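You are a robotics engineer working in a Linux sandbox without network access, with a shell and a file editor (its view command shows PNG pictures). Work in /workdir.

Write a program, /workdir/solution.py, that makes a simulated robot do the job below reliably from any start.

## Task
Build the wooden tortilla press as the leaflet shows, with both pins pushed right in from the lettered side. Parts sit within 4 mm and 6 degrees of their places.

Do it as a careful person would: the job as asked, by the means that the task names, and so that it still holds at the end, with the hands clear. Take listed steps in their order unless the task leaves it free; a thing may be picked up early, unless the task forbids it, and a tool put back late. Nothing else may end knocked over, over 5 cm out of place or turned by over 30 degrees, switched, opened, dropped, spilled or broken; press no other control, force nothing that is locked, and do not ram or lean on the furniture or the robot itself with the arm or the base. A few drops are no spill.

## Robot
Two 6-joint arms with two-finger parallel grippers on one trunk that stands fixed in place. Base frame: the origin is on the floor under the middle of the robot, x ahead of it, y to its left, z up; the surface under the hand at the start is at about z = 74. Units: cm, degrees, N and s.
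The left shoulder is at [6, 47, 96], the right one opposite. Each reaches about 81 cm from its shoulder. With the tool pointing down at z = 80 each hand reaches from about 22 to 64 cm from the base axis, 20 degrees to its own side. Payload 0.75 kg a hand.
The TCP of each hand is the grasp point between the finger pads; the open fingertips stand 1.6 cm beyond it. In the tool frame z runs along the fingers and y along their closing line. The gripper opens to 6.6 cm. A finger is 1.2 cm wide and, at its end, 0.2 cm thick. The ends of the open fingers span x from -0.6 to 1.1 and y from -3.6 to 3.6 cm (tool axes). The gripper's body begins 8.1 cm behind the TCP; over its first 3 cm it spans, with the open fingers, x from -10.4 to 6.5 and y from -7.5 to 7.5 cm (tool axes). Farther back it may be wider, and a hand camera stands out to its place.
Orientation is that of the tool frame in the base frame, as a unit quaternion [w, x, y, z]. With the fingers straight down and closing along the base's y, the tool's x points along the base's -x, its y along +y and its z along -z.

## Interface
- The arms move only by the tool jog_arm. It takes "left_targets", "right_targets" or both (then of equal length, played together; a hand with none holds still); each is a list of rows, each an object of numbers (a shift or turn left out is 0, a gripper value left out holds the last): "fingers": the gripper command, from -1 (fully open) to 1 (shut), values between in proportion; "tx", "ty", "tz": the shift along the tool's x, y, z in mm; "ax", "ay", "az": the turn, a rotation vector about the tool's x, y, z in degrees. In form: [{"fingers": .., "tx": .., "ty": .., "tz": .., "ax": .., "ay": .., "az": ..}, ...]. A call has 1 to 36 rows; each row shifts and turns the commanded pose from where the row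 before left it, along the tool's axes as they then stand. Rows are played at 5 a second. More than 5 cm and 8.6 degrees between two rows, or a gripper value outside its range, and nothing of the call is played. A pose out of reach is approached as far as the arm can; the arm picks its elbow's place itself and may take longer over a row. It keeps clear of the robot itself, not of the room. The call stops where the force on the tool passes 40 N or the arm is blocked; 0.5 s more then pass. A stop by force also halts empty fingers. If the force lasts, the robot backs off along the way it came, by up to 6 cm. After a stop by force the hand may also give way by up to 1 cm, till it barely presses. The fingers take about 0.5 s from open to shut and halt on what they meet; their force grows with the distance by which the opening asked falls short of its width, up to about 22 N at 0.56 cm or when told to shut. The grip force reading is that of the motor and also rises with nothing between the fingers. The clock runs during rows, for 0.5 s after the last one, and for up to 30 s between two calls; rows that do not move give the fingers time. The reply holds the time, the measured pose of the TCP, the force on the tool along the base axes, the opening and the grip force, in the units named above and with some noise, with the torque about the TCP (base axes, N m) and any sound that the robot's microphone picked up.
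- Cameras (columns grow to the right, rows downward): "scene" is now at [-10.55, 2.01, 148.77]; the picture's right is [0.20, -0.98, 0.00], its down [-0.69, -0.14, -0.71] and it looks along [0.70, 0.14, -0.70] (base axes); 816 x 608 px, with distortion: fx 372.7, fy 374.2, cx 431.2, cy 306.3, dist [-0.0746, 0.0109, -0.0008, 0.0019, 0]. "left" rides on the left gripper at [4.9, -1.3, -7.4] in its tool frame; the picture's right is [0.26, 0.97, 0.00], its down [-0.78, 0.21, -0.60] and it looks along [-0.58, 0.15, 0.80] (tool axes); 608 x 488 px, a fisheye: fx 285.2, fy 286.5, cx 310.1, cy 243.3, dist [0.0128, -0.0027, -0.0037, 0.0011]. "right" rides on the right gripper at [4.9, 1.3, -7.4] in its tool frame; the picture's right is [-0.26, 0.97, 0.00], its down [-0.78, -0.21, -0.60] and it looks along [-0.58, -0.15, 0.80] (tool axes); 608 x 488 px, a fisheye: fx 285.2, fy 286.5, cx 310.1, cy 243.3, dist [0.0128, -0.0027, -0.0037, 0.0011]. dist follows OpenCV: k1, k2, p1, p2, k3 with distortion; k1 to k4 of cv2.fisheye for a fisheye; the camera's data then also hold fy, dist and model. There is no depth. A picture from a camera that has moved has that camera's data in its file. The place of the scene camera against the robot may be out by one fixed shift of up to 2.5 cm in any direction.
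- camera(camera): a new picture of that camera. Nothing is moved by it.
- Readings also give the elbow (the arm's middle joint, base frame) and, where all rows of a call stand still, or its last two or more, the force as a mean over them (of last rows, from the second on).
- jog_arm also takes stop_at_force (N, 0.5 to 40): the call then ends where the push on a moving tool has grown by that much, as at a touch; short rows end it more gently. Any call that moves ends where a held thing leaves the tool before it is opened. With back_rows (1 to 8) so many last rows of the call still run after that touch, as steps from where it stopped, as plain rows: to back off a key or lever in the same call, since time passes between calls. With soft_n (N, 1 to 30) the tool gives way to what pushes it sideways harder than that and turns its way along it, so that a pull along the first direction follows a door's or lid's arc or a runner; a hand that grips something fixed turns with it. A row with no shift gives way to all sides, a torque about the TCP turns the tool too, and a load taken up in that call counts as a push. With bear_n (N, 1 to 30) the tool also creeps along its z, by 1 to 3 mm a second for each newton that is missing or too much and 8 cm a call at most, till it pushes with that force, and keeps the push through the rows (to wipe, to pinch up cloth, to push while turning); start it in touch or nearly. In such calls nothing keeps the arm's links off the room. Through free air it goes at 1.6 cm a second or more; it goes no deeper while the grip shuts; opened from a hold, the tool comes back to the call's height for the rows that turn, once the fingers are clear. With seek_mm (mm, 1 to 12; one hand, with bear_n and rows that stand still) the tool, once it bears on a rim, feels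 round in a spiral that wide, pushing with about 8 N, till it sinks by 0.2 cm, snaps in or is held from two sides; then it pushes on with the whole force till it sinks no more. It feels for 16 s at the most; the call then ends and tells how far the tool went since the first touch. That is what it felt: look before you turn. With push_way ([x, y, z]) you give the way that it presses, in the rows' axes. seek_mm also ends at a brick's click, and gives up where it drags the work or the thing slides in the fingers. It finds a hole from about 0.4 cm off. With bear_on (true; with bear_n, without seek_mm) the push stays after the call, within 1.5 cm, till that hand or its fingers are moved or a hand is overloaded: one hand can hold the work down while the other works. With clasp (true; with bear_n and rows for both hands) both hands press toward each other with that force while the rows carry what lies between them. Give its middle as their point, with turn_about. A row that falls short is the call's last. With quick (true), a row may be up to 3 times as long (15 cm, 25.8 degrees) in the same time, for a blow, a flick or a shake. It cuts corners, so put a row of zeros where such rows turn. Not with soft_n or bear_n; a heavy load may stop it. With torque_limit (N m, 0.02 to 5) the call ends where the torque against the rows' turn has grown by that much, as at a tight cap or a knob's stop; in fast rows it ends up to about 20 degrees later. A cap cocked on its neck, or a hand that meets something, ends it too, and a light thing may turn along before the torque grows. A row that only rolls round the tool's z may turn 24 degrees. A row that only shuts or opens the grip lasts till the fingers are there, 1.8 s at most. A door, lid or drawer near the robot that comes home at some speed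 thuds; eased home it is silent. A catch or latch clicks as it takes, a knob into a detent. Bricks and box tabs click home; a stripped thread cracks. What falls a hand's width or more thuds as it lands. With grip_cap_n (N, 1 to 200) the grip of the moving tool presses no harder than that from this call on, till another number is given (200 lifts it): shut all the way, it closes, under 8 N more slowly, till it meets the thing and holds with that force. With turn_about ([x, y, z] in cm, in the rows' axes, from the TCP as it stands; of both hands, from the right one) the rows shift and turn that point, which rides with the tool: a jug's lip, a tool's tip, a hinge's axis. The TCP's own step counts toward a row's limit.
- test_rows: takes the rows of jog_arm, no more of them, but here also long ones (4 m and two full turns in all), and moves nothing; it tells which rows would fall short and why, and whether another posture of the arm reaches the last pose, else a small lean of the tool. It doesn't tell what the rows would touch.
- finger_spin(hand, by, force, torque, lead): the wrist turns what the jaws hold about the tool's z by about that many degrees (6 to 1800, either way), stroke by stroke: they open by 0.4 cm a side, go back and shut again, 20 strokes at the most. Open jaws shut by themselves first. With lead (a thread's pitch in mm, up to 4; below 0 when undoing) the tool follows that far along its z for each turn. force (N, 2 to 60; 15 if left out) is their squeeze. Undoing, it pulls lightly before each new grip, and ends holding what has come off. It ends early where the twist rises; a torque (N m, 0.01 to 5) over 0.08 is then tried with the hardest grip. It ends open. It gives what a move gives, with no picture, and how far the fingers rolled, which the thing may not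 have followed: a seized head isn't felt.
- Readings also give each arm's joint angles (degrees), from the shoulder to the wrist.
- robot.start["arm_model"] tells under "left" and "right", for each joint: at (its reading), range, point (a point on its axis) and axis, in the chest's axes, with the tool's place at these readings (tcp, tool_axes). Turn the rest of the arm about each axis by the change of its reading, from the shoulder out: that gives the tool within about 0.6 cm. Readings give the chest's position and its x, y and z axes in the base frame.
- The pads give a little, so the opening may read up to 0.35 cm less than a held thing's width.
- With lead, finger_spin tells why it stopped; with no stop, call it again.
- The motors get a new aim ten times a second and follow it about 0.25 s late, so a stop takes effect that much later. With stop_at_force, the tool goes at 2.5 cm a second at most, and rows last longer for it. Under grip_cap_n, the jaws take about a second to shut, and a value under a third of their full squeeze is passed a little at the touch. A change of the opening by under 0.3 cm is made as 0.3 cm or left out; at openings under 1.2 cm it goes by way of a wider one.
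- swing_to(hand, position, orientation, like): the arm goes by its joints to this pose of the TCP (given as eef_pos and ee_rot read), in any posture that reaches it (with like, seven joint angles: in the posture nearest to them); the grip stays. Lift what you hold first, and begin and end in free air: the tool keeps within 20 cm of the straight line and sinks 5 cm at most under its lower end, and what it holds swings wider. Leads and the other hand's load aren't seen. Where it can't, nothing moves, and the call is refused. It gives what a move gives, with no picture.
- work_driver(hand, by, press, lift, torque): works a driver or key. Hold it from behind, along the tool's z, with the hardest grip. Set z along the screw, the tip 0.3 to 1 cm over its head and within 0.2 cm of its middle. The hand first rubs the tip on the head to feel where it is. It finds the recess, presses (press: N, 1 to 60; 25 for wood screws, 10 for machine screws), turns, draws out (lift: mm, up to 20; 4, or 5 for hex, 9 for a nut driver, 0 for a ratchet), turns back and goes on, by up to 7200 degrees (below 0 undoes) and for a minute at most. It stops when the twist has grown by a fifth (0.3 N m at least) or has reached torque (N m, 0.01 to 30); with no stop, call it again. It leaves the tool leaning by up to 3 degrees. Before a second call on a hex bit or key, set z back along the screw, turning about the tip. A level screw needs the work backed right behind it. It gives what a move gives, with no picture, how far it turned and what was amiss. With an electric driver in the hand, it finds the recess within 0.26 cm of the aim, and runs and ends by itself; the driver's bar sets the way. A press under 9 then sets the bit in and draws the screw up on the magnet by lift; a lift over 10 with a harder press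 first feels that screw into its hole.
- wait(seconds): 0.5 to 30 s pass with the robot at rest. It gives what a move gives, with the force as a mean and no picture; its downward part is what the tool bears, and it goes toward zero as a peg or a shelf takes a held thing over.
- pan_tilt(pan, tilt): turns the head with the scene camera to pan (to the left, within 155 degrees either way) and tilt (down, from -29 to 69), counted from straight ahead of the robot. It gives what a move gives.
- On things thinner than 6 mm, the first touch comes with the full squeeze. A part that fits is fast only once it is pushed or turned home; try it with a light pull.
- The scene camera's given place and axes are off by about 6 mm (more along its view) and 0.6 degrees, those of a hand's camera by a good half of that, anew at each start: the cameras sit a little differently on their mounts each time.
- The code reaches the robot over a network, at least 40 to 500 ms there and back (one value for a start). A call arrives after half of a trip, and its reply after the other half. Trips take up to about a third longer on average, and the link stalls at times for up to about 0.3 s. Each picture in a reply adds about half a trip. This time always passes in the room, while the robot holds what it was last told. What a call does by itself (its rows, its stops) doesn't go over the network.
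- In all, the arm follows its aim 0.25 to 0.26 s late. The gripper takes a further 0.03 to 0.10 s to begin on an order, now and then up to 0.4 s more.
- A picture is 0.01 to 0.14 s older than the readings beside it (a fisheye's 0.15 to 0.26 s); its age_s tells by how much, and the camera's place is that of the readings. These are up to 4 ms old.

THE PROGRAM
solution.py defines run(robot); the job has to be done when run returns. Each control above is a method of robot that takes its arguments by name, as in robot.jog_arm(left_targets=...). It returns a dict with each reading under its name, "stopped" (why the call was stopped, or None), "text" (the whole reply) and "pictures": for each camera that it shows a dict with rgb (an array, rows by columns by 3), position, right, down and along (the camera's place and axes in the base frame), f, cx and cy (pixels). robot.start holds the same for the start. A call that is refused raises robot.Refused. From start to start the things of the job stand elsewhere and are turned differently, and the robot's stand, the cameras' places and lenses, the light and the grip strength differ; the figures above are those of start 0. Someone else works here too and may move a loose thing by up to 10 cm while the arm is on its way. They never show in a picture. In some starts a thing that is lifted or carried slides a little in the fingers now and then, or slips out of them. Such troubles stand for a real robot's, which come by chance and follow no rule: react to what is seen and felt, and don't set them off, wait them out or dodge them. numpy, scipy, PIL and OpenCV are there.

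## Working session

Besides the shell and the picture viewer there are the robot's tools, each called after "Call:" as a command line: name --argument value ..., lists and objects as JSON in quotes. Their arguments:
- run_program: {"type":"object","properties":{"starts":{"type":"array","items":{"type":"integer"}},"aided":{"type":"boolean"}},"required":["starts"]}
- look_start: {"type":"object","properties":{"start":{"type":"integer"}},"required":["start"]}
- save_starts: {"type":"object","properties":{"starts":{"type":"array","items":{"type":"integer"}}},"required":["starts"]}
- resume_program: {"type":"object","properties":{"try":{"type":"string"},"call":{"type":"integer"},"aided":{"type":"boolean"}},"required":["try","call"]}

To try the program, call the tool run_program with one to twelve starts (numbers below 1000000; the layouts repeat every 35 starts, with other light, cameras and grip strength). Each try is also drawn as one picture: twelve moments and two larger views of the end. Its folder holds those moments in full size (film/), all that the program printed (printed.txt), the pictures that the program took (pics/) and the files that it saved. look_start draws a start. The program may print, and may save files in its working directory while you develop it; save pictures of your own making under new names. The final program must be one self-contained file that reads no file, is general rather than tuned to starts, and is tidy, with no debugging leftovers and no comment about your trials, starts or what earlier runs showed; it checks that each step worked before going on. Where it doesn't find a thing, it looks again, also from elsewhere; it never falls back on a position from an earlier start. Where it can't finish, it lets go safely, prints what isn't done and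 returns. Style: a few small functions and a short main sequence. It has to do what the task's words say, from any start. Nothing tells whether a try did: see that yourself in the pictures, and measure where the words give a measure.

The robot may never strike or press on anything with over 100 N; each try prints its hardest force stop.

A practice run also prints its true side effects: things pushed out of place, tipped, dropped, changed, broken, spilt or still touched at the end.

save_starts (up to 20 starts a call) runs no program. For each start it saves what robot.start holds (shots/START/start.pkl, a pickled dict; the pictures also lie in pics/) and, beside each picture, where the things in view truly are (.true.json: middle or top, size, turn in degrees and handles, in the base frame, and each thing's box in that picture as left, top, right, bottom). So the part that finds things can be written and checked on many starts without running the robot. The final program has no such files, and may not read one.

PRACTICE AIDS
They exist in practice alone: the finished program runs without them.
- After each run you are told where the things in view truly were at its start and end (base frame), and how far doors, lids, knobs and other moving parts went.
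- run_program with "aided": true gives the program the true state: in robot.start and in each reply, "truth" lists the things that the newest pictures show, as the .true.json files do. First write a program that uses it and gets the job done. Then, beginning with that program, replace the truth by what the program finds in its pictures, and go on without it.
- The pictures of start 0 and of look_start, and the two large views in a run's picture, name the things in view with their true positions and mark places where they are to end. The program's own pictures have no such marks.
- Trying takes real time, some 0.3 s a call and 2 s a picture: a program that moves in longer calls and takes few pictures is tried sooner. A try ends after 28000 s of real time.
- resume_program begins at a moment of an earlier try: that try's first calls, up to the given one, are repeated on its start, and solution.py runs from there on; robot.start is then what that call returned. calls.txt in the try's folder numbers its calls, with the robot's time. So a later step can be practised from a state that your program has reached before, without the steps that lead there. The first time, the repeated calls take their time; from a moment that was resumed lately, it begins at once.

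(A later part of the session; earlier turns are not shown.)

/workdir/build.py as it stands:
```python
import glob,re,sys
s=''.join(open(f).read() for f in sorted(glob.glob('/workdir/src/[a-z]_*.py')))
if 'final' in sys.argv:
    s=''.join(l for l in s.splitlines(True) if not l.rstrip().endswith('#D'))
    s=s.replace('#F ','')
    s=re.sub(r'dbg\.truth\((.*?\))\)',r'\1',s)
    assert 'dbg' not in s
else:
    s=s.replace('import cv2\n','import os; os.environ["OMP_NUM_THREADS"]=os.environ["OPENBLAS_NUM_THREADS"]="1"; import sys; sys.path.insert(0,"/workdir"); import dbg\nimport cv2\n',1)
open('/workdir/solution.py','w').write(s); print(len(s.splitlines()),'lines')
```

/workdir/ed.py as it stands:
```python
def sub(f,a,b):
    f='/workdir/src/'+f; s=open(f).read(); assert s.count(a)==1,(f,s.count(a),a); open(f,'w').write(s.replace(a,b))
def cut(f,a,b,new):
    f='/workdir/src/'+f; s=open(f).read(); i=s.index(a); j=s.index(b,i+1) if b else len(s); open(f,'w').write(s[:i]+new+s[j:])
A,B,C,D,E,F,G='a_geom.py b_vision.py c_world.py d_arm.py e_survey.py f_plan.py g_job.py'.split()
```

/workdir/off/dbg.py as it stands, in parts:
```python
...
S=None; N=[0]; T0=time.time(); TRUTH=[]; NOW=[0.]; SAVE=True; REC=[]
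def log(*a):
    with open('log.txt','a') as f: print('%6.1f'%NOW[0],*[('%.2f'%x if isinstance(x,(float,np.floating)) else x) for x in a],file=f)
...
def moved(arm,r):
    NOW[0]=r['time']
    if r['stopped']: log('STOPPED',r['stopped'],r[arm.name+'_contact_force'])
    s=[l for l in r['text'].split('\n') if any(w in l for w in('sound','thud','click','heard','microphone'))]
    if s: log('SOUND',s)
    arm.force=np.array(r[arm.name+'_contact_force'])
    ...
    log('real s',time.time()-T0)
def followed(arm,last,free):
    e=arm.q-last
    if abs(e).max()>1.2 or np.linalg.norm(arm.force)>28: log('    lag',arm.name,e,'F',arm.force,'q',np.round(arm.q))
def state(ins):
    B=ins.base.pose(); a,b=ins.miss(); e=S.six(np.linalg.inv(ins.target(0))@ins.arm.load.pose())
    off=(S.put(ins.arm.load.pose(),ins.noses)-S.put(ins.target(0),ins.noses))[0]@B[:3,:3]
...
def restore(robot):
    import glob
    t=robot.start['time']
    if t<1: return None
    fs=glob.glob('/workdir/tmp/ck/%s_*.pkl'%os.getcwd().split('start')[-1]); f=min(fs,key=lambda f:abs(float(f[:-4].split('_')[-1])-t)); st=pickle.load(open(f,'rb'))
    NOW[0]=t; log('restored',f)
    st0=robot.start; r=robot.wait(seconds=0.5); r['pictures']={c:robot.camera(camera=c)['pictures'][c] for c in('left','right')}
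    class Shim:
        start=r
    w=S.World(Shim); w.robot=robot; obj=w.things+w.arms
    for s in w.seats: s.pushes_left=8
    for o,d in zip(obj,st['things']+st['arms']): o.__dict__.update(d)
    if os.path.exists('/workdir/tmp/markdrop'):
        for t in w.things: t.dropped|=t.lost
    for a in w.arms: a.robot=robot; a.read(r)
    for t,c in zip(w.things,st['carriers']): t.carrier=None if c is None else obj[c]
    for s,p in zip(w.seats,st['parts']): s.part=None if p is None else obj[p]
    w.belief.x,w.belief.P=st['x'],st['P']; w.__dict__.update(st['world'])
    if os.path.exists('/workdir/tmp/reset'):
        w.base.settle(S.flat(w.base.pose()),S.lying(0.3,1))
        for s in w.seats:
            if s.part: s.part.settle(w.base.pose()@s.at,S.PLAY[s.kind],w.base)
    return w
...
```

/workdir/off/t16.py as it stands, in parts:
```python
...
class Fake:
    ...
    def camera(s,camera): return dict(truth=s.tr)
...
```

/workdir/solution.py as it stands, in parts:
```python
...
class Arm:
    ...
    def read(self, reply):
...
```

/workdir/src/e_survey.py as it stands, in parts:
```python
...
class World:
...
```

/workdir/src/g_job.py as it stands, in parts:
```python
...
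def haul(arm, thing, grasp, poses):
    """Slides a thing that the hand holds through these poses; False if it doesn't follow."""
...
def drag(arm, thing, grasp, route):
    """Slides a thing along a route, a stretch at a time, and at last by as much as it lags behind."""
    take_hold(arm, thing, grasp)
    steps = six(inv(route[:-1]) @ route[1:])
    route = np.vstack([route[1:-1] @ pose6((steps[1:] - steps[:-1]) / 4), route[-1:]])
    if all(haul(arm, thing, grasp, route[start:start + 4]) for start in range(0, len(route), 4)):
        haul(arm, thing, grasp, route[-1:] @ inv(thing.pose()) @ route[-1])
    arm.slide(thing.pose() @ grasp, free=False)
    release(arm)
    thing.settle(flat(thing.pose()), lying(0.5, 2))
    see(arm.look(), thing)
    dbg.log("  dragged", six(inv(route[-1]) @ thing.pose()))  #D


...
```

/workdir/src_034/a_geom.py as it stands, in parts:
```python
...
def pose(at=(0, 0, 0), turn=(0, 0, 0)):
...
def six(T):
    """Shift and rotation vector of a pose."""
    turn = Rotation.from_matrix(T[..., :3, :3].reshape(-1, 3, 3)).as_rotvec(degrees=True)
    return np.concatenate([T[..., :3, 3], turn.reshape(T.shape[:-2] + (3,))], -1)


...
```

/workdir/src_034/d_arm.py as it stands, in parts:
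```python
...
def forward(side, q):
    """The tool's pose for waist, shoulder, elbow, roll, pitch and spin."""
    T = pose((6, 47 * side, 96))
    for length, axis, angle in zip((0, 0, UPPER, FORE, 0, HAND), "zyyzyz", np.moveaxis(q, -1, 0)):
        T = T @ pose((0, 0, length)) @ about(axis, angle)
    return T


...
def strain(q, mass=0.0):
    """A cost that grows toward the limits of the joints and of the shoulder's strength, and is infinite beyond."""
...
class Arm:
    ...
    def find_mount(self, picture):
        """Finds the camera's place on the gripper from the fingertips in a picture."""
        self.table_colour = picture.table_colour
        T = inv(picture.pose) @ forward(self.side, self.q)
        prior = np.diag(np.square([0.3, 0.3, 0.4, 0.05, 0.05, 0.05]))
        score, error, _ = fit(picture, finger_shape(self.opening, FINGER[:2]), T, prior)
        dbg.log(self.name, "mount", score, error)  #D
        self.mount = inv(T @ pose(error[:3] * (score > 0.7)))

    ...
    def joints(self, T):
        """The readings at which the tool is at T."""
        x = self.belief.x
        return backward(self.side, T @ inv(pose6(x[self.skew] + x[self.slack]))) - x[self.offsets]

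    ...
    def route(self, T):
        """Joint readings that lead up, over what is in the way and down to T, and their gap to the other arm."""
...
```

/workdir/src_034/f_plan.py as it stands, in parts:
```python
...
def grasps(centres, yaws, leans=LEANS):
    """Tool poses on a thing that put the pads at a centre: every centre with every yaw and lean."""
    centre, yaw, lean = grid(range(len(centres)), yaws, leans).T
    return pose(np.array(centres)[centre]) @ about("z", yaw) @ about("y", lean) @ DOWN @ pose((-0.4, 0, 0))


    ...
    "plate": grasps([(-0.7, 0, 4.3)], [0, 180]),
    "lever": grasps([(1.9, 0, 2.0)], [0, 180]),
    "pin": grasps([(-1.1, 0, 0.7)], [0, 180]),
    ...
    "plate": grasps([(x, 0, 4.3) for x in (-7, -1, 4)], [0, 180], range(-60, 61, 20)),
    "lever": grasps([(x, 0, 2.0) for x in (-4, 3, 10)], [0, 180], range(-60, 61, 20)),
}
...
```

```bash
cd /workdir && for x in 115:84 133:223 133:408 151:88; do s=${x%:*}; n=${x#*:}; sed -n "$((n-22)),$((n+1))p" runs/035_start$s/log.txt | grep -v "rival\|label" | cut -c1-200; echo ======; done
```

```text
  57.1       pic 7 short post 0.78 n 176 e [ 0.02  0.03  0.02  0.08 -0.   -0.5 ] sd [0.09 0.03 0.09 0.13 0.14 0.76]
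  57.1       pic 7 short post 0.78 n 176 e [ 0.03  0.03  0.01  0.08 -0.   -1.  ] sd [0.09 0.03 0.09 0.13 0.14 1.02]
  57.1       pic 7 short post 0.78 n 176 e [ 0.03  0.03  0.01  0.08 -0.   -1.1 ] sd [0.09 0.03 0.09 0.13 0.14 1.05]
  57.1       pic 7 pin 0.94 n 113 e [ 0.06 -0.04 -0.    0.    0.02 -0.03] sd [0.11 0.04 0.09 0.13 0.14 0.36]
  57.1 plan base here inf best 1.50
  57.1   onward 3.78
  57.1 hop tall post right 0.10 inf [ 34.19 -16.24] [ 38.19 -24.24] [ 0.4  0.   9.   0.  -0.   0. ]
  76.8       pic 8 tall post 0.90 n 157 e [ 0.16 -0.06 -0.08 -0.39  0.1   0.18] sd [0.02 0.02 0.05 0.11 0.14 0.35]
  78.8       pic 9 tall post 0.91 n 154 e [ 0.   -0.03 -0.03 -0.03  0.05 -0.16] sd [0.02 0.01 0.03 0.09 0.11 0.29]
  81.2     reach 0.06
  83.2     reach 0.07
  84.3 gripped tall post 2.15 2.20
  86.3       pic 10 tall post 0.78 n 159 e [ 0.02 -0.2  -1.44 -0.97 -0.21  0.27] sd [0.02 0.01 0.03 0.09 0.12 0.29]
  86.3       pic 10 tall post 0.87 n 159 e [ 0.02 -0.2  -1.46 -0.97 -0.18  0.26] sd [0.02 0.01 0.03 0.09 0.12 0.29]
  87.7       pic 11 tall post 0.86 n 157 e [ 0.   -0.   -0.04  0.04 -0.01 -0.04] sd [0.02 0.01 0.03 0.08 0.12 0.23]
  89.2     reach 0.13
  95.3       pic 12 tall post 0.90 n 159 e [ 0.03 -0.08 -0.04 -0.12  0.01  0.14] sd [0.02 0.02 0.05 0.11 0.13 0.37]
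  95.3 TROUBLE the tall post slid in the fingers
 103.2 CHECKPOINT
======
 222.0       pic 33 tall post 0.93 n 209 e [-0.01 -0.01 -0.01 -0.01 -0.   -0.11] sd [0.06 0.05 0.08 0.12 0.12 0.54]
 222.0       pic 33 short post 0.90 n 157 e [-0.05  0.01 -0.    0.   -0.01  0.08] sd [0.03 0.08 0.06 0.13 0.13 0.67]
 222.0       pic 33 pin 0.94 n 118 e [ 0.02  0.   -0.01  0.    0.02  0.01] sd [0.06 0.03 0.07 0.13 0.13 0.29]
 222.0       pic 33 tall post 0.87 n 209 e [-0.02 -0.01 -0.01 -0.06 -0.01  0.12] sd [0.07 0.04 0.06 0.12 0.13 0.54]
 222.0       pic 33 pin 0.93 n 118 e [ 0.01 -0.   -0.01  0.    0.02 -0.  ] sd [0.06 0.03 0.07 0.13 0.13 0.28]
 222.0 choose short post 2 0.00 left [55.74 34.71 74.  ] [ 0.4  0.   6.2  0.  -0.   0. ] [-9.4  -3.15  7.4   0.   -0.    0.  ]
 228.9       pic 34 short post 0.89 n 140 e [ 0.05 -0.04 -0.13 -0.01  0.09  0.74] sd [0.02 0.01 0.04 0.12 0.14 0.32]
 231.1       pic 35 short post 0.86 n 140 e [ 0.   -0.01 -0.01  0.01  0.16  0.12] sd [0.02 0.01 0.03 0.1  0.13 0.26]
 233.8     reach 0.09
 235.8     reach 0.07
 237.1 gripped short post 2.13 2.20
 239.2       pic 36 short post 0.49 n 131 e [-0.36  0.11 -0.54  0.94  3.33 -2.77] sd [0.02 0.01 0.05 0.13 0.24 0.3 ]
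 239.2       pic 36 short post 0.87 n 131 e [ 0.02  0.1  -2.43 -0.01 -0.24 -0.72] sd [0.02 0.01 0.03 0.13 0.15 0.27]
 241.1       pic 37 short post 0.89 n 137 e [-0.01  0.    0.    0.04  0.01 -0.04] sd [0.02 0.01 0.03 0.12 0.15 0.22]
 243.0     reach 0.04
 249.3       pic 38 short post 0.87 n 139 e [ 0.1  -0.14 -0.09 -0.01  0.03 -0.28] sd [0.02 0.02 0.05 0.14 0.16 0.35]
 249.3 TROUBLE the short post slid in the fingers
 253.6 CHECKPOINT
======
 376.9     reach 0.38
 377.9     reach 0.15
 379.0     reach 0.09
 380.1     reach 0.11
 380.1       pic 67 base 0.91 n 268 e [ 0.   -0.   -0.03  0.05 -0.08 -0.01] sd [0.02 0.02 0.02 0.09 0.08 0.09]
 380.1       pic 67 tall post 0.85 n 117 e [-0.    0.    0.   -0.05 -0.11  0.09] sd [0.02 0.01 0.01 0.08 0.23 0.26]
 380.1     true ta 14.20 3.43 6.20 (e -0.02 -0.31 0.01) y0 t0
 380.1     at [ 4.37 -0.03 -0.09] [-0.  -0.1  0.1] base [  40.61   20.95 -101.45] F [ 7.  8. -5.]
 380.1   edge in 1
 388.3       pic 68 base 0.89 n 294 e [ 0.   -0.01 -0.01 -0.15 -0.11  0.06] sd [0.01 0.01 0.02 0.09 0.08 0.08]
 388.3       pic 68 tall post 0.84 n 115 e [-0.22  0.    0.02 -0.1   1.22 -0.11] sd [0.02 0.01 0.01 0.08 0.23 0.26]
 388.3     true ta 13.45 3.57 6.10 (e 0.02 -0.11 -0.00) y0 t2
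 388.3     at [ 3.78  0.29 -0.2 ] [ 0.4  1.5 -0.6] base [  40.62   20.96 -101.39] F [ 8.  6. -5.]
 391.1       pic 69 base 0.90 n 263 e [-0.01 -0.01  0.02  0.07  0.02 -0.08] sd [0.01 0.01 0.01 0.09 0.08 0.08]
 391.1       pic 69 tall post 0.84 n 104 e [-0.38  0.    0.06 -0.03  2.4  -0.  ] sd [0.03 0.01 0.01 0.08 0.26 0.28]
 391.1     true ta 13.10 3.30 6.30 (e -0.03 -0.11 0.06) y0 t5
 391.1     at [3.55 0.02 0.07] [ 0.2  3.8 -0.5] base [  40.61   20.96 -101.46] F [ -8. -10.   3.]
 391.1   CAUGHT tall post 1 2.80
 393.9       pic 70 base 0.91 n 266 e [ 0.01  0.01  0.02  0.1  -0.   -0.02] sd [0.02 0.02 0.02 0.1  0.09 0.1 ]
 393.9       pic 70 tall post 0.85 n 109 e [-0.03  0.   -0.    0.08  0.66 -0.09] sd [0.03 0.01 0.01 0.08 0.26 0.26]
 393.9     true ta 14.36 3.15 6.40 (e 0.01 -0.14 0.01) y0 t5
 393.9     at [ 4.88 -0.14  0.12] [ 0.2  4.2 -0.1] base [  40.61   20.95 -101.48] F [ 8.  9. -6.]
 396.9 TROUBLE the tall post has turned in the fingers
 401.7       pic 71 tall post 0.77 n 109 e [ 0.24 -0.03 -0.2  -0.07 -1.39 -0.19] sd [0.03 0.01 0.01 0.08 0.26 0.26]
======
  67.4       pic 7 pin 0.95 n 115 e [ 0.01 -0.02 -0.01  0.01  0.02  0.  ] sd [0.1  0.04 0.1  0.14 0.15 0.38]
  67.4       pic 7 tall post 0.92 n 209 e [ 0.03  0.02 -0.03 -0.01 -0.05 -0.17] sd [0.06 0.08 0.09 0.15 0.14 0.59]
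  67.4       pic 7 short post 0.85 n 133 e [ 0.03  0.02  0.06  0.02 -0.07  0.22] sd [0.04 0.11 0.11 0.14 0.14 1.54]
  67.4       pic 7 pin 0.95 n 114 e [ 0.01 -0.03  0.    0.    0.01  0.02] sd [0.1  0.04 0.1  0.14 0.15 0.38]
  67.4 plan base here inf best 1.64
  67.4   onward 3.81
  67.4 hop tall post right 0.27 inf [49.35 -9.67] [ 53.35 -25.67] [ 0.    0.4   8.97 -3.93  3.93 89.94]
  92.2       pic 8 tall post 0.92 n 155 e [-0.18  0.28 -0.19  0.02  0.1   0.22] sd [0.02 0.02 0.05 0.15 0.13 0.43]
  95.2       pic 9 tall post 0.90 n 155 e [ 0.09 -0.05  0.01 -0.08 -0.03  0.33] sd [0.02 0.02 0.04 0.13 0.11 0.36]
  98.5     reach 0.08
 100.7     reach 0.12
 102.1 gripped tall post 3.10 3.20
 104.3       pic 10 tall post 0.56 n 155 e [ 0.03 -0.13 -0.86 -1.91 -0.08  4.14] sd [0.02 0.02 0.06 0.18 0.12 0.51]
 104.3       pic 10 tall post 0.89 n 155 e [ 0.16  0.08 -2.62 -1.13 -0.4  -0.22] sd [0.02 0.02 0.04 0.15 0.12 0.41]
 106.8       pic 11 tall post 0.94 n 155 e [ 0.01 -0.   -0.02 -0.03 -0.   -0.03] sd [0.02 0.02 0.03 0.14 0.11 0.31]
 109.0     reach 0.10
 116.8       pic 12 tall post 0.94 n 155 e [-0.09 -0.04 -0.07 -0.12 -0.04  0.93] sd [0.02 0.02 0.06 0.15 0.13 0.51]
 116.8 TROUBLE the tall post slid in the fingers
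 126.9 CHECKPOINT
======
```

```bash
cd /workdir && python3 - <<'EOF'
from ed import *
sub(D,'[0.3, 0.3, 0.4, 0.05, 0.05, 0.05]','[0.3, 0.3, 0.4, 1.5, 1.5, 1.5]')
sub(F,'"lever": grasps([(1.9, 0, 2.0)], [0, 180]),','"lever": grasps([(1.9, 0, 2.2)], [0, 180]),')
sub(F,'"lever": grasps([(x, 0, 2.0) for x','"lever": grasps([(x, 0, 2.2) for x')
sub(G,'''        haul(arm, thing, grasp, route[-1:] @ inv(thing.pose()) @ route[-1])
''','''        beyond = route[-1:] @ inv(thing.pose()) @ route[-1]
        if strain(arm.joints(beyond[0] @ grasp)) < 1:
            haul(arm, thing, grasp, beyond)
''')
EOF
python3 build.py; cat > t79.py <<'EOF'
import numpy as np, solution as S
for q in ([56,78,27,24,52,-48],[56,75,13,24,65,-50],[51,64,56,-33,55,96],[-3,69,45,17,76,54],[-36,42,94,-2,44,52]):
    print(q,S.strain(np.array(q,float)))
EOF
python3 t79.py; grep -h "dragged" runs/03[2345]_*/log.txt | awk '{gsub(/[\[\]]/," "); printf "%.1f/%.0f ", sqrt($3*$3+$4*$4), $8}'
```

```text
1923 lines
[56, 78, 27, 24, 52, -48] 1.0040117221866427
[56, 75, 13, 24, 65, -50] inf
[51, 64, 56, -33, 55, 96] 0.07438016528925619
[-3, 69, 45, 17, 76, 54] 0.25
[-36, 42, 94, -2, 44, 52] 0.0
0.3/-0 0.3/1 0.1/-0 0.4/0 0.1/0 0.1/0 0.2/-0 0.1/0 0.3/-0 0.4/-0 0.1/-2 0.1/-0 0.1/0 0.9/0 0.5/-1 0.1/-0 0.3/-1 0.2/0 0.4/-0 0.3/1 0.4/-0 0.3/-0 0.0/-0 0.3/0 0.1/-1 0.4/1 0.2/-0 0.6/-2 0.2/0 0.0/1 0.8/0 0.2/-1 0.5/0 0.4/-0 0.3/-1 0.6/1 0.3/-0 0.4/-1 0.1/-0 0.3/-0 0.0/-1 0.3/1 0.0/1 0.3/-1 0.2/1 0.3/-1 0.2/0 0.1/1 0.4/-1 0.2/0 0.3/-1 0.2/0 0.1/1 0.4/-1 0.1/-1 0.2/1 0.1/0 1.0/1 0.1/1 0.1/1 0.2/-0 0.2/-1 0.3/0 0.2/-1 0.1/-0 0.4/1 0.4/0 0.6/0 0.4/0 0.2/1 0.3/1 0.1/-1 0.6/-2 0.2/0 0.2/-0 0.1/-0 0.2/0 0.4/0 0.3/0 0.2/-0 0.4/0 0.5/-2 0.3/-0 0.6/-0 0.4/0 0.4/0 0.2/0 0.1/1 0.1/-1 0.1/0 0.3/-1 0.3/0 0.3/-0 0.2/-0 0.4/-1 0.0/-0 0.3/1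 0.3/0 0.0/0 0.2/0 0.5/-2 
```

```bash
cd /workdir && python3 - <<'EOF'
from ed import *
sub(G,'grasp)) < 1:\n','grasp)) < 1.5:\n')
EOF
python3 build.py && timeout 400 python3 t53.py 0 2>&1 | tail -2; cp -r src src_036; python3 build.py final; grep -c "" solution.py; grep -n "dbg\|#D\|#F" solution.py; awk 'length>120' solution.py; python3 -c "import ast,sys; ast.parse(open('solution.py').read())"; python3 -m pyflakes solution.py 2>&1 | head; grep -n "#" solution.py | grep -v "# ----"
```

```text
1923 lines
The press is built.
sim 833.6 calls 371 pics 191 real 54.29504895210266
1885 lines
1885
python3.13: No module named pyflakes
```

Call:
run_program --starts '[210,211,212,213,214,215,216,217,218,219,220,221]'

```text
start 210: the program ran to its end; ended at 1365 s after 768 calls; force stops 0; side effects: none; picture: runs/036_start210/film.png
truly, at the start (base frame, cm): wooden press base middle [57.2, 16.8, 75.4], turned -81.0 degrees; short wooden post middle [52.8, 33.5, 77.6], turned -166.0 degrees; short wooden post middle [32.0, 29.9, 77.6], turned 157.0 degrees; tall wooden post middle [42.9, 6.0, 79.0], turned -49.0 degrees; tall wooden post middle [30.0, -13.7, 79.0], turned -94.0 degrees; wooden press plate middle [44.6, 51.6, 76.6], turned -92.0 degrees; wooden press lever middle [71.0, -20.8, 75.3], turned 176.0 degrees; wooden pin middle [55.5, -1.8, 76.2], turned -116.0 degrees; wooden pin middle [52.7, -7.6, 76.2], turned -116.0 degrees; pin rest middle [54.2, -4.8, 75.0], turned -116.0 degrees
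truly, at the end (base frame, cm): wooden press base middle [38.8, 10.6, 75.4], turned -95.0 degrees; short wooden post middle [36.7, 20.8, 78.8], turned 85.0 degrees; short wooden post middle [42.9, 20.2, 78.8], turned 85.0 degrees; tall wooden post middle [41.2, 0.6, 80.3], turned -95.0 degrees; tall wooden post middle [34.8, 1.2, 80.2], turned -95.0 degrees; wooden press plate middle [39.2, 12.4, 79.4], turned -95.0 degrees; wooden press lever middle [38.9, 12.2, 83.3], turned -94.0 degrees; wooden pin middle [39.2, 20.6, 80.4], turned -95.0 degrees; wooden pin middle [37.3, 0.9, 83.3], turned -95.0 degrees; husk tamale middle [38.0, -68.8, 76.8], turned -90.0 degrees; husk tamale middle [38.0, -76.6, 76.8], turned -90.0 degrees; husk tamale middle [52.8, -72.7, 76.8], turned -90.0 degrees; husk tamale middle [38.0, -84.4, 76.8], turned -90.0 degrees; tamale board middle [45.5, -80.5, 74.6], turned -90.0 degrees; husk tamale middle [52.8, -80.5, 76.8], turned -90.0 degrees
pin 2 does not go in
The press is built.

start 211: the program ran to its end; ended at 336 s after 140 calls; force stops 0; side effects: none; picture: runs/036_start211/film.png
truly, at the start (base frame, cm): wooden press base middle [44.5, -7.0, 75.4], turned -100.0 degrees; short wooden post middle [44.5, 13.1, 77.6], turned 62.0 degrees; short wooden post middle [37.5, 31.0, 77.6], turned 41.0 degrees; tall wooden post middle [29.7, -0.7, 79.0], turned -53.0 degrees; tall wooden post middle [34.0, -38.5, 79.0], turned -70.0 degrees; wooden press plate middle [59.4, 21.4, 76.6], turned -98.0 degrees; wooden press lever middle [62.5, -24.1, 75.3], turned 98.0 degrees; wooden pin middle [45.6, -28.8, 76.2], turned -92.0 degrees; wooden pin middle [45.3, -35.2, 76.2], turned -92.0 degrees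; pin rest middle [45.6, -32.1, 75.0], turned -92.0 degrees
truly, at the end (base frame, cm): wooden press base middle [44.5, -7.0, 75.4], turned -100.0 degrees; short wooden post middle [45.0, 25.2, 77.6], turned -117.0 degrees; short wooden post middle [37.5, 31.0, 77.6], turned 41.0 degrees; tall wooden post middle [30.0, -45.4, 75.3], turned -99.0 degrees; tall wooden post middle [34.0, -38.5, 79.0], turned -70.0 degrees; wooden press plate middle [59.4, 21.4, 76.6], turned -98.0 degrees; wooden press lever middle [62.5, -24.1, 75.3], turned 98.0 degrees; wooden pin middle [45.6, -28.8, 76.2], turned -92.0 degrees; wooden pin middle [45.3, -35.2, 76.2], turned -92.0 degrees; pin rest middle [45.6, -32.1, 75.0], turned -92.0 degrees; husk tamale middle [38.0, -88.8, 76.8], turned -90.0 degrees
the right arm was stopped: stopped in row 19 (right hand): the held thing left the tool; the commanded pose is now the measured one
it found no way there; nothing moved
it found no way there; nothing moved
it found no way there; nothing moved
it found no way there; nothing moved
it found no way there; nothing moved
Not done: short post 1, short post 2, tall post 1, tall post 2, plate, pin 1, lever, pin 2

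start 212: the program ran to its end; ended at 1037 s after 653 calls; force stops 0; side effects: none; picture: runs/036_start212/film.png
truly, at the start (base frame, cm): wooden press base middle [52.8, -5.4, 75.4], turned -25.0 degrees; short wooden post middle [34.2, -11.1, 77.6], turned -84.0 degrees; short wooden post middle [37.1, 25.6, 77.6], turned -50.0 degrees; tall wooden post middle [41.6, -22.6, 79.0], turned 169.0 degrees; tall wooden post middle [36.3, -51.6, 79.0], turned 114.0 degrees; wooden press plate middle [59.0, 32.7, 76.6], turned -30.0 degrees; wooden press lever middle [60.8, -33.3, 75.3], turned -84.0 degrees; wooden pin middle [38.5, -33.2, 76.2], turned -89.0 degrees; wooden pin middle [38.6, -39.6, 76.2], turned -89.0 degrees; pin rest middle [38.7, -36.5, 75.0], turned -89.0 degrees
truly, at the end (base frame, cm): wooden press base middle [41.0, 2.7, 75.4], turned -84.0 degrees; short wooden post middle [36.9, 12.1, 78.8], turned 96.0 degrees; short wooden post middle [43.1, 12.8, 78.8], turned -85.0 degrees; tall wooden post middle [45.3, -6.7, 80.3], turned -84.0 degrees; tall wooden post middle [38.9, -7.4, 80.2], turned -84.0 degrees; wooden press plate middle [40.8, 4.3, 79.4], turned -85.0 degrees; wooden press lever middle [40.7, 4.2, 83.3], turned -82.0 degrees; wooden pin middle [39.4, 12.4, 80.4], turned -84.0 degrees; wooden pin middle [41.4, -7.2, 83.3], turned -84.0 degrees; pin rest middle [38.7, -36.5, 75.0], turned -89.0 degrees
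The press is built.

start 213: the program ran to its end; ended at 1023 s after 639 calls; force stops 0; side effects: none; picture: runs/036_start213/film.png
truly, at the start (base frame, cm): wooden press base middle [50.2, -11.1, 75.4], turned -114.0 degrees; short wooden post middle [47.0, 10.4, 77.6], turned 58.0 degrees; short wooden post middle [53.0, 14.0, 77.6], turned 152.0 degrees; tall wooden post middle [40.2, -41.5, 79.0], turned 120.0 degrees; tall wooden post middle [33.8, -12.8, 79.0], turned 156.0 degrees; wooden press plate middle [53.4, 33.1, 76.6], turned -91.0 degrees; wooden press lever middle [69.6, -28.1, 75.3], turned -89.0 degrees; wooden pin middle [53.8, -35.0, 76.2], turned -66.0 degrees; wooden pin middle [56.4, -40.8, 76.2], turned -66.0 degrees; pin rest middle [55.2, -37.9, 75.0], turned -66.0 degrees
truly, at the end (base frame, cm): wooden press base middle [41.2, 2.9, 75.4], turned -82.0 degrees; short wooden post middle [43.0, 13.1, 78.8], turned 98.0 degrees; short wooden post middle [36.8, 12.2, 78.8], turned 98.0 degrees; tall wooden post middle [39.5, -7.3, 80.2], turned 98.0 degrees; tall wooden post middle [45.9, -6.4, 80.3], turned 98.0 degrees; wooden press plate middle [41.1, 4.6, 79.4], turned -82.0 degrees; wooden press lever middle [40.9, 4.4, 83.3], turned -80.0 degrees; wooden pin middle [39.3, 12.5, 80.4], turned -82.0 degrees; wooden pin middle [42.0, -6.9, 83.3], turned -83.0 degrees; pin rest middle [54.9, -37.8, 75.0], turned -63.0 degrees
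the tall post is not where it was
the plate lies otherwise than it seemed
The press is built.

start 214: the program ran to its end; ended at 929 s after 576 calls; force stops 0; side effects: none; picture: runs/036_start214/film.png
truly, at the start (base frame, cm): wooden press base middle [38.9, 19.3, 75.4], turned 89.0 degrees; short wooden post middle [29.6, 46.2, 77.6], turned 85.0 degrees; short wooden post middle [61.6, 21.8, 77.6], turned 21.0 degrees; tall wooden post middle [34.0, -24.7, 79.0], turned -1.0 degrees; tall wooden post middle [59.8, 4.8, 79.0], turned 89.0 degrees; wooden press plate middle [47.6, 50.1, 76.6], turned 44.0 degrees; wooden press lever middle [61.0, -12.0, 75.3], turned -87.0 degrees; wooden pin middle [33.0, -8.5, 76.2], turned -67.0 degrees; wooden pin middle [35.5, -14.4, 76.2], turned -67.0 degrees; pin rest middle [34.4, -11.5, 75.0], turned -67.0 degrees; tortilla press leaflet middle [77.6, 20.9, 87.3], turned -88.0 degrees
truly, at the end (base frame, cm): wooden press base middle [45.1, 9.5, 75.4], turned -89.0 degrees; short wooden post middle [48.1, 19.4, 78.8], turned 90.0 degrees; short wooden post middle [41.8, 19.4, 78.8], turned -90.0 degrees; tall wooden post middle [48.4, -0.3, 80.3], turned 91.0 degrees; tall wooden post middle [42.0, -0.4, 80.2], turned 91.0 degrees; wooden press plate middle [45.1, 11.3, 79.4], turned -90.0 degrees; wooden press lever middle [45.2, 11.0, 83.3], turned -89.0 degrees; wooden pin middle [44.4, 19.4, 80.4], turned -90.0 degrees; wooden pin middle [44.6, -0.4, 83.3], turned -90.0 degrees; husk tamale middle [33.0, -73.8, 76.8], turned -90.0 degrees; husk tamale middle [33.0, -81.6, 76.8], turned -90.0 degrees; husk tamale middle [47.8, -77.7, 76.8], turned -90.0 degrees; tamale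 board middle [40.5, -85.5, 74.6], turned -90.0 degrees; husk tamale middle [33.0, -89.4, 76.8], turned -90.0 degrees; husk tamale middle [47.8, -85.5, 76.8], turned -90.0 degrees
The press is built.

start 215: the program ran to its end; ended at 975 s after 581 calls; force stops 0; side effects: none; picture: runs/036_start215/film.png
truly, at the start (base frame, cm): wooden press base middle [43.7, 1.0, 75.4], turned -88.0 degrees; short wooden post middle [30.9, 32.9, 77.6], turned 137.0 degrees; short wooden post middle [34.9, 18.5, 77.6], turned 88.0 degrees; tall wooden post middle [31.5, -20.9, 79.0], turned 98.0 degrees; tall wooden post middle [50.3, -32.8, 79.0], turned 143.0 degrees; wooden press plate middle [51.7, 31.9, 76.6], turned -4.0 degrees; wooden press lever middle [62.9, -6.5, 75.3], turned -78.0 degrees; wooden pin middle [50.0, -17.2, 76.2], turned -83.0 degrees; wooden pin middle [50.7, -23.6, 76.2], turned -83.0 degrees; pin rest middle [50.5, -20.5, 75.0], turned -83.0 degrees
truly, at the end (base frame, cm): wooden press base middle [40.2, 3.0, 75.4], turned -86.0 degrees; short wooden post middle [36.4, 12.6, 78.8], turned 94.0 degrees; short wooden post middle [42.6, 13.0, 78.8], turned -85.0 degrees; tall wooden post middle [44.1, -6.5, 80.3], turned 94.0 degrees; tall wooden post middle [37.7, -7.0, 80.2], turned -86.0 degrees; wooden press plate middle [40.0, 4.7, 79.4], turned -87.0 degrees; wooden press lever middle [40.2, 4.6, 83.3], turned -85.0 degrees; wooden pin middle [40.2, -6.8, 83.3], turned -86.0 degrees; wooden pin middle [38.9, 12.8, 80.4], turned -86.0 degrees; husk tamale middle [38.0, -78.8, 76.8], turned -90.0 degrees; husk tamale middle [38.0, -86.6, 76.8], turned -90.0 degrees
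The press is built.

start 216: the program ran to its end; ended at 978 s after 666 calls; force stops 0; side effects: none; picture: runs/036_start216/film.png
truly, at the start (base frame, cm): wooden press base middle [51.9, -14.7, 75.4], turned 0.0 degrees; short wooden post middle [40.9, 6.0, 77.6], turned -128.0 degrees; short wooden post middle [45.1, 22.1, 77.6], turned 116.0 degrees; tall wooden post middle [35.2, -44.4, 79.0], turned -102.0 degrees; tall wooden post middle [48.4, -37.3, 79.0], turned -129.0 degrees; wooden press plate middle [59.6, 21.1, 76.6], turned 103.0 degrees; wooden press lever middle [61.3, -47.1, 75.3], turned 165.0 degrees; wooden pin middle [59.2, -27.2, 76.2], turned -91.0 degrees; wooden pin middle [59.1, -33.6, 76.2], turned -91.0 degrees; pin rest middle [59.3, -30.5, 75.0], turned -91.0 degrees
truly, at the end (base frame, cm): wooden press base middle [39.8, -2.0, 75.4], turned -75.0 degrees; short wooden post middle [40.3, 8.3, 78.8], turned -76.0 degrees; short wooden post middle [34.2, 6.8, 78.8], turned 104.0 degrees; tall wooden post middle [39.3, -12.5, 80.2], turned -75.0 degrees; tall wooden post middle [45.5, -10.6, 80.3], turned -75.0 degrees; wooden press plate middle [39.4, -0.3, 79.4], turned -75.0 degrees; wooden press lever middle [39.3, -0.7, 83.3], turned -73.0 degrees; wooden pin middle [41.7, -11.8, 83.3], turned -74.0 degrees; wooden pin middle [36.7, 7.4, 80.4], turned -76.0 degrees
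The press is built.

start 217: the program ran to its end; ended at 1230 s after 640 calls; force stops 0; side effects: none; picture: runs/036_start217/film.png
truly, at the start (base frame, cm): wooden press base middle [44.4, -9.9, 75.4], turned 108.0 degrees; short wooden post middle [28.1, 14.9, 77.6], turned -172.0 degrees; short wooden post middle [37.1, 11.9, 77.6], turned -97.0 degrees; tall wooden post middle [36.2, -36.6, 79.0], turned -161.0 degrees; tall wooden post middle [41.8, -42.7, 79.0], turned 110.0 degrees; wooden press plate middle [46.8, 27.2, 76.6], turned -20.0 degrees; wooden press lever middle [59.1, -38.8, 75.3], turned -92.0 degrees; wooden pin middle [48.4, -28.6, 76.2], turned -83.0 degrees; wooden pin middle [49.2, -34.9, 76.2], turned -83.0 degrees; pin rest middle [48.9, -31.8, 75.0], turned -83.0 degrees
truly, at the end (base frame, cm): wooden press base middle [40.5, 2.0, 75.4], turned -85.0 degrees; short wooden post middle [42.8, 12.1, 78.8], turned -85.0 degrees; short wooden post middle [36.5, 11.5, 78.8], turned -85.0 degrees; tall wooden post middle [38.3, -8.1, 80.2], turned -85.0 degrees; tall wooden post middle [44.7, -7.5, 80.3], turned -85.0 degrees; wooden press plate middle [40.4, 3.8, 79.4], turned -85.0 degrees; wooden press lever middle [40.4, 3.6, 83.3], turned -84.0 degrees; wooden pin middle [40.8, -7.9, 83.3], turned -85.0 degrees; wooden pin middle [39.1, 11.8, 80.4], turned -85.0 degrees; pin rest middle [48.9, -31.8, 75.0], turned -83.0 degrees
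the pin is not where it was
the pin could not be lifted where it lay
The press is built.

start 218: the program ran to its end; ended at 1182 s after 605 calls; force stops 0; side effects: none; picture: runs/036_start218/film.png
truly, at the start (base frame, cm): wooden press base middle [58.6, 5.6, 75.4], turned 154.0 degrees; short wooden post middle [35.5, 7.5, 77.6], turned 62.0 degrees; short wooden post middle [38.2, 32.6, 77.6], turned 62.0 degrees; tall wooden post middle [35.8, -37.9, 79.0], turned 139.0 degrees; tall wooden post middle [35.4, -30.7, 79.0], turned 43.0 degrees; wooden press plate middle [54.8, 35.8, 76.6], turned -56.0 degrees; wooden press lever middle [64.5, -23.2, 75.3], turned -89.0 degrees; wooden pin middle [47.0, -17.2, 76.2], turned -56.0 degrees; wooden pin middle [50.5, -22.5, 76.2], turned -56.0 degrees; pin rest middle [48.9, -19.8, 75.0], turned -56.0 degrees
truly, at the end (base frame, cm): wooden press base middle [40.0, 5.3, 75.4], turned -92.0 degrees; short wooden post middle [43.6, 15.1, 78.9], turned 88.0 degrees; short wooden post middle [37.2, 15.2, 78.8], turned -92.0 degrees; tall wooden post middle [43.0, -4.6, 80.3], turned 88.0 degrees; tall wooden post middle [36.6, -4.4, 80.2], turned 88.0 degrees; wooden press plate middle [40.2, 7.1, 79.4], turned -93.0 degrees; wooden press lever middle [40.2, 7.0, 83.3], turned -91.0 degrees; wooden pin middle [39.8, 15.2, 80.5], turned -91.0 degrees; wooden pin middle [39.1, -4.4, 83.3], turned -92.0 degrees; husk tamale middle [43.0, -83.8, 76.8], turned -90.0 degrees
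The press is built.

start 219: the program ran to its end; ended at 1038 s after 573 calls; force stops 0; side effects: none; picture: runs/036_start219/film.png
truly, at the start (base frame, cm): wooden press base middle [46.5, 8.0, 75.4], turned -90.0 degrees; short wooden post middle [52.4, 25.1, 77.6], turned 133.0 degrees; short wooden post middle [33.4, 39.1, 77.6], turned -124.0 degrees; tall wooden post middle [33.8, 2.3, 79.0], turned -30.0 degrees; tall wooden post middle [41.6, -26.9, 79.0], turned -139.0 degrees; wooden press plate middle [56.2, 45.3, 76.6], turned 22.0 degrees; wooden press lever middle [61.0, -13.5, 75.3], turned -80.0 degrees; wooden pin middle [34.0, -9.5, 76.2], turned -73.0 degrees; wooden pin middle [35.9, -15.7, 76.2], turned -73.0 degrees; pin rest middle [35.1, -12.7, 75.0], turned -73.0 degrees
truly, at the end (base frame, cm): wooden press base middle [46.5, 8.0, 75.4], turned -90.0 degrees; short wooden post middle [49.7, 17.9, 78.8], turned 90.0 degrees; short wooden post middle [43.3, 17.9, 78.8], turned -90.0 degrees; tall wooden post middle [49.8, -1.8, 80.3], turned 90.0 degrees; tall wooden post middle [43.4, -1.8, 80.2], turned -90.0 degrees; wooden press plate middle [46.5, 9.8, 79.4], turned -90.0 degrees; wooden press lever middle [46.6, 9.6, 83.3], turned -89.0 degrees; wooden pin middle [45.8, 17.9, 80.4], turned -90.0 degrees; wooden pin middle [45.9, -1.8, 83.3], turned -90.0 degrees; husk tamale middle [38.0, -78.8, 76.8], turned -90.0 degrees; husk tamale middle [38.0, -86.6, 76.8], turned -90.0 degrees
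can't tell the lettered side
The press is built.

start 220: the program ran to its end; ended at 1160 s after 707 calls; force stops 0; side effects: none; picture: runs/036_start220/film.png
truly, at the start (base frame, cm): wooden press base middle [56.1, -3.3, 75.4], turned 166.0 degrees; short wooden post middle [43.7, 19.8, 77.6], turned -175.0 degrees; short wooden post middle [42.3, 27.7, 77.6], turned 39.0 degrees; tall wooden post middle [52.4, -20.4, 79.0], turned 130.0 degrees; tall wooden post middle [33.8, -16.4, 79.0], turned 0.0 degrees; wooden press plate middle [61.6, 24.5, 76.6], turned -117.0 degrees; wooden press lever middle [65.1, -35.9, 75.3], turned 95.0 degrees; wooden pin middle [52.3, -30.1, 76.2], turned -108.0 degrees; wooden pin middle [50.4, -36.2, 76.2], turned -108.0 degrees; pin rest middle [51.5, -33.3, 75.0], turned -108.0 degrees
truly, at the end (base frame, cm): wooden press base middle [41.2, 2.2, 75.4], turned -87.0 degrees; short wooden post middle [43.8, 12.2, 78.8], turned 94.0 degrees; short wooden post middle [37.5, 11.8, 78.8], turned 93.0 degrees; tall wooden post middle [45.1, -7.4, 80.3], turned -87.0 degrees; tall wooden post middle [38.7, -7.8, 80.2], turned -87.0 degrees; wooden press plate middle [41.1, 3.8, 79.4], turned -87.0 degrees; wooden press lever middle [41.0, 3.7, 83.3], turned -85.0 degrees; wooden pin middle [41.2, -7.7, 83.3], turned -86.0 degrees; wooden pin middle [40.1, 11.9, 80.4], turned -87.0 degrees; pin rest middle [51.5, -33.3, 75.0], turned -108.0 degrees
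the base is not where it was
the left arm was stopped: stopped in row 7 (left hand): the held thing left the tool; the commanded pose is now the measured one
The press is built.

start 221: the program ran to its end; ended at 1213 s after 762 calls; force stops 0; side effects: none; picture: runs/036_start221/film.png
truly, at the start (base frame, cm): wooden press base middle [46.6, 4.8, 75.4], turned 176.0 degrees; short wooden post middle [40.3, 35.1, 77.6], turned 51.0 degrees; short wooden post middle [35.8, 42.9, 77.6], turned -61.0 degrees; tall wooden post middle [49.0, -9.7, 79.0], turned 93.0 degrees; tall wooden post middle [53.7, -16.5, 79.0], turned -137.0 degrees; wooden press plate middle [61.8, 32.4, 76.6], turned 68.0 degrees; wooden press lever middle [66.2, -23.3, 75.3], turned 96.0 degrees; wooden pin middle [42.3, -19.2, 76.2], turned -101.0 degrees; wooden pin middle [41.1, -25.5, 76.2], turned -101.0 degrees; pin rest middle [41.8, -22.5, 75.0], turned -101.0 degrees
truly, at the end (base frame, cm): wooden press base middle [40.9, 4.8, 75.4], turned -79.0 degrees; short wooden post middle [36.0, 13.9, 78.8], turned -79.0 degrees; short wooden post middle [42.2, 15.1, 78.8], turned -80.0 degrees; tall wooden post middle [46.1, -4.2, 80.3], turned 101.0 degrees; tall wooden post middle [39.7, -5.5, 80.2], turned -79.0 degrees; wooden press plate middle [40.6, 6.5, 79.4], turned -80.0 degrees; wooden press lever middle [40.6, 6.3, 83.3], turned -78.0 degrees; wooden pin middle [38.5, 14.4, 80.4], turned -79.0 degrees; wooden pin middle [42.2, -5.0, 83.3], turned -79.0 degrees; husk tamale middle [43.0, -83.8, 76.8], turned -90.0 degrees
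The press is built.
```

View /workdir/runs/036_start211/film.png

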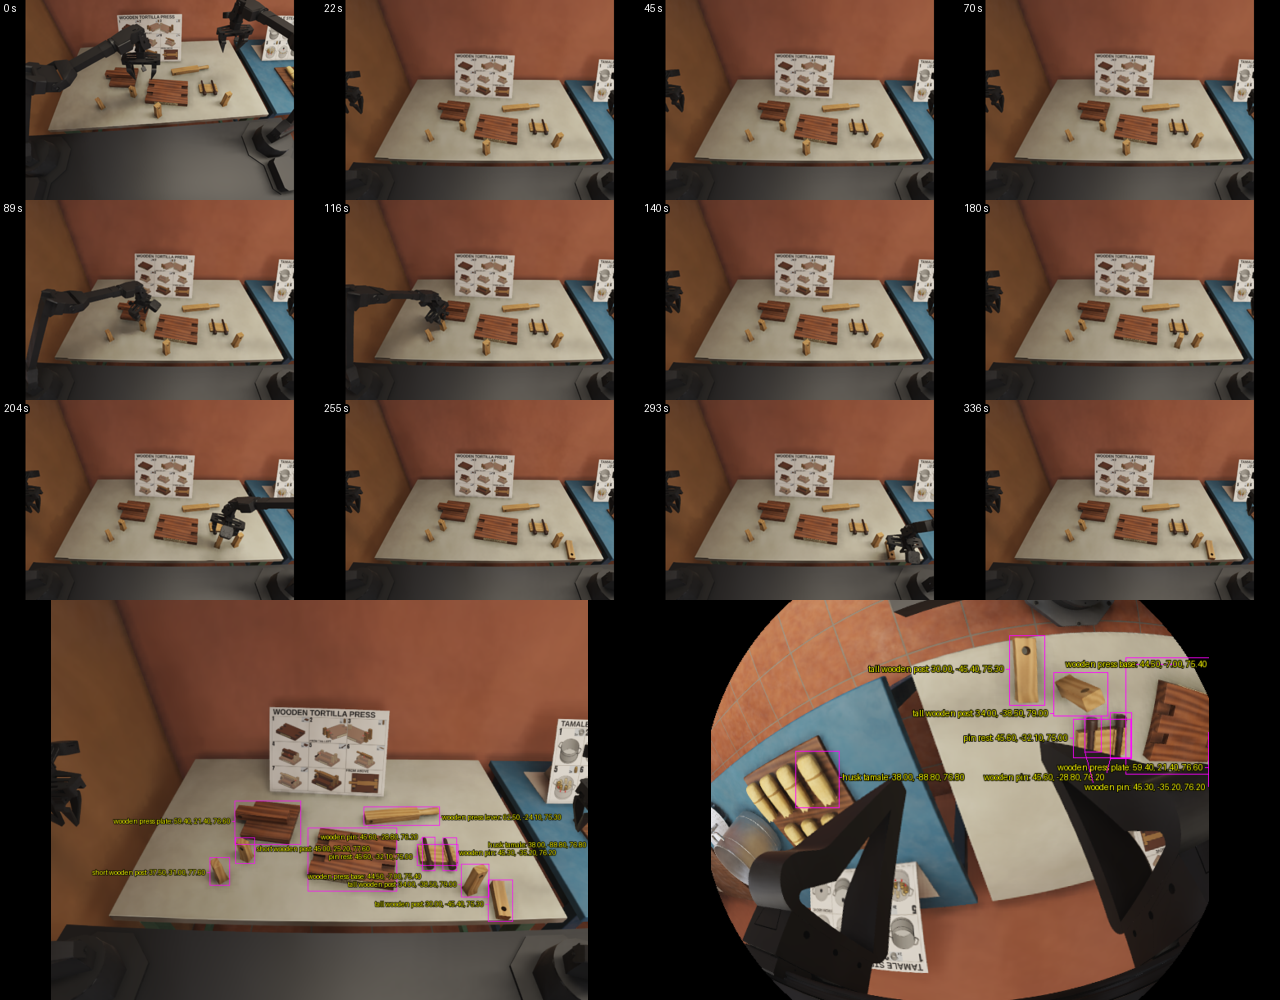

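```bash
cd /workdir && tail -75 runs/036_start211/calls.txt | tr '\n' ';'; ls runs/036_start211 runs/036_start211/pics | tail -30
```

```text
61 157.5 s jog_arm;62 157.8 s camera;63 162.6 s jog_arm;64 162.9 s camera;65 164.8 s jog_arm;66 166.7 s jog_arm;67 167.9 s jog_arm;68 169.4 s jog_arm;69 171.9 s jog_arm;70 172.3 s camera;71 180.4 s jog_arm;72 181.7 s pan_tilt;73 182.0 s camera;74 193.9 s jog_arm;75 201.4 s jog_arm;76 201.7 s camera;77 204.0 s jog_arm;78 204.4 s camera;79 206.1 s jog_arm;80 207.4 s jog_arm;81 209.6 s jog_arm;82 211.1 s jog_arm;83 213.4 s jog_arm;84 213.7 s camera;85 219.2 s jog_arm;86 220.4 s jog_arm;87 221.9 s jog_arm;88 224.3 s jog_arm;89 228.3 s jog_arm;90 229.3 s swing_to;91 230.7 s pan_tilt;92 231.1 s camera;93 234.7 s jog_arm;94 240.6 s jog_arm;95 241.0 s camera;96 242.7 s jog_arm;97 243.1 s camera;98 244.7 s jog_arm;99 246.6 s jog_arm;100 252.8 s jog_arm;101 254.2 s pan_tilt;102 254.5 s camera;103 257.2 s jog_arm;104 263.1 s jog_arm;105 263.4 s camera;106 265.1 s jog_arm;107 265.4 s camera;108 267.1 s jog_arm;109 269.0 s jog_arm;110 275.2 s jog_arm;111 276.2 s swing_to;112 277.7 s pan_tilt;113 278.0 s camera;114 280.8 s jog_arm;115 286.7 s jog_arm;116 287.0 s camera;117 288.9 s jog_arm;118 289.2 s camera;119 290.9 s jog_arm;120 292.7 s jog_arm;121 299.0 s jog_arm;122 300.3 s pan_tilt;123 300.7 s camera;124 303.2 s jog_arm;125 309.0 s jog_arm;126 309.4 s camera;127 311.1 s jog_arm;128 317.4 s jog_arm;129 318.8 s pan_tilt;130 319.1 s camera;131 321.7 s jog_arm;132 327.6 s jog_arm;133 327.9 s camera;134 329.6 s jog_arm;135 335.9 s jog_arm;101_right.json
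101_right.png
108_right.json
108_right.png
117_scene.json
117_scene.png
120_right.json
120_right.png
122_right.json
122_right.png
129_scene.json
129_scene.png
132_right.json
132_right.png
134_right.json
134_right.png
142_scene.json
142_scene.png
145_right.json
145_right.png
147_right.json
147_right.png
154_scene.json
154_scene.png
157_right.json
157_right.png
163_scene.json
163_scene.png
166_right.json
166_right.png
```

```bash
cd /workdir && python3 - <<'EOF'
s=open('dbg.py').read()
old='''    fs=glob.glob('/workdir/tmp/ck/%s_*.pkl'%os.getcwd().split('start')[-1]); f=min'''
new='''    fs=glob.glob('/workdir/tmp/ck/%s_*.pkl'%os.getcwd().split('start')[-1])
    if not fs or os.path.exists('/workdir/tmp/fresh'):
        NOW[0]=t; r=robot.wait(seconds=0.5); r['pictures']={c:robot.camera(camera=c)['pictures'][c] for c in('left','right')}
        class Shim:
            start=r
        w=S.World(Shim); w.robot=robot
        for a in w.arms: a.robot=robot
        return w
    f=min'''
assert old in s
s=s.replace(old,new)
old='''def followed(arm,last,free):
    e=arm.q-last
'''
new='''def followed(arm,last,free):
    e=arm.q-last
    if abs(e).max()>6: log('    SHORT wanted',last,'at',S.six(S.forward(arm.side,last)@S.DOWN),TEXT[0][:900].replace('\\n',' | '))
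'''
assert old in s
s=s.replace(old,new)
s=s.replace("    NOW[0]=r['time']\n","    NOW[0]=r['time']; TEXT[0]=r['text']\n").replace("PREV=[]\n","PREV=[]; TEXT=['']\n")
open('dbg.py','w').write(s)
EOF
python3 build.py; touch tmp/stopafter; cat runs/036_start211/pics/157_right.json
```

```text
1923 lines
{"position": [30.18, -47.23, 89.4], "right": [-0.4737, -0.8796, -0.0419], "down": [-0.7329, 0.3676, 0.5724], "along": [-0.4882, 0.3019, -0.8189], "f": 285.2, "cx": 310.1, "cy": 243.3, "fy": 286.5, "dist": [0.0128, -0.0027, -0.0037, 0.0011], "model": "fisheye", "age_s": 0.194}
```

Call:
resume_program --try "036_start211" --call 92 --aided true

```text
start 211: the program ran to its end; ended at 430 s after 86 calls; force stops 0; side effects: none; picture: runs/037_start211/film.png
truly, at the start (base frame, cm): wooden press base middle [44.5, -7.0, 75.4], turned -100.0 degrees; short wooden post middle [44.5, 13.1, 77.6], turned 62.0 degrees; short wooden post middle [37.5, 31.0, 77.6], turned 41.0 degrees; tall wooden post middle [29.7, -0.7, 79.0], turned -53.0 degrees; tall wooden post middle [34.0, -38.5, 79.0], turned -70.0 degrees; wooden press plate middle [59.4, 21.4, 76.6], turned -98.0 degrees; wooden press lever middle [62.5, -24.1, 75.3], turned 98.0 degrees; wooden pin middle [45.6, -28.8, 76.2], turned -92.0 degrees; wooden pin middle [45.3, -35.2, 76.2], turned -92.0 degrees; pin rest middle [45.6, -32.1, 75.0], turned -92.0 degrees
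truly, at the end (base frame, cm): wooden press base middle [44.5, -7.0, 75.4], turned -100.0 degrees; short wooden post middle [45.0, 25.2, 77.6], turned -117.0 degrees; short wooden post middle [37.5, 31.0, 77.6], turned 41.0 degrees; tall wooden post middle [30.0, -45.4, 75.3], turned -99.0 degrees; tall wooden post middle [34.0, -38.5, 79.0], turned -70.0 degrees; wooden press plate middle [59.4, 21.4, 76.6], turned -98.0 degrees; wooden press lever middle [62.5, -24.1, 75.3], turned 98.0 degrees; wooden pin middle [45.6, -28.8, 76.2], turned -92.0 degrees; wooden pin middle [45.3, -35.2, 76.2], turned -92.0 degrees; pin rest middle [45.6, -32.1, 75.0], turned -92.0 degrees; husk tamale middle [38.0, -88.8, 76.8], turned -90.0 degrees
the right arm did not get there
the right arm did not get there
it found no way there; nothing moved
it found no way there; nothing moved
it found no way there; nothing moved
it found no way there; nothing moved
it found no way there; nothing moved
Not done: short post 1, short post 2, tall post 1, tall post 2, plate, pin 1, lever, pin 2
```

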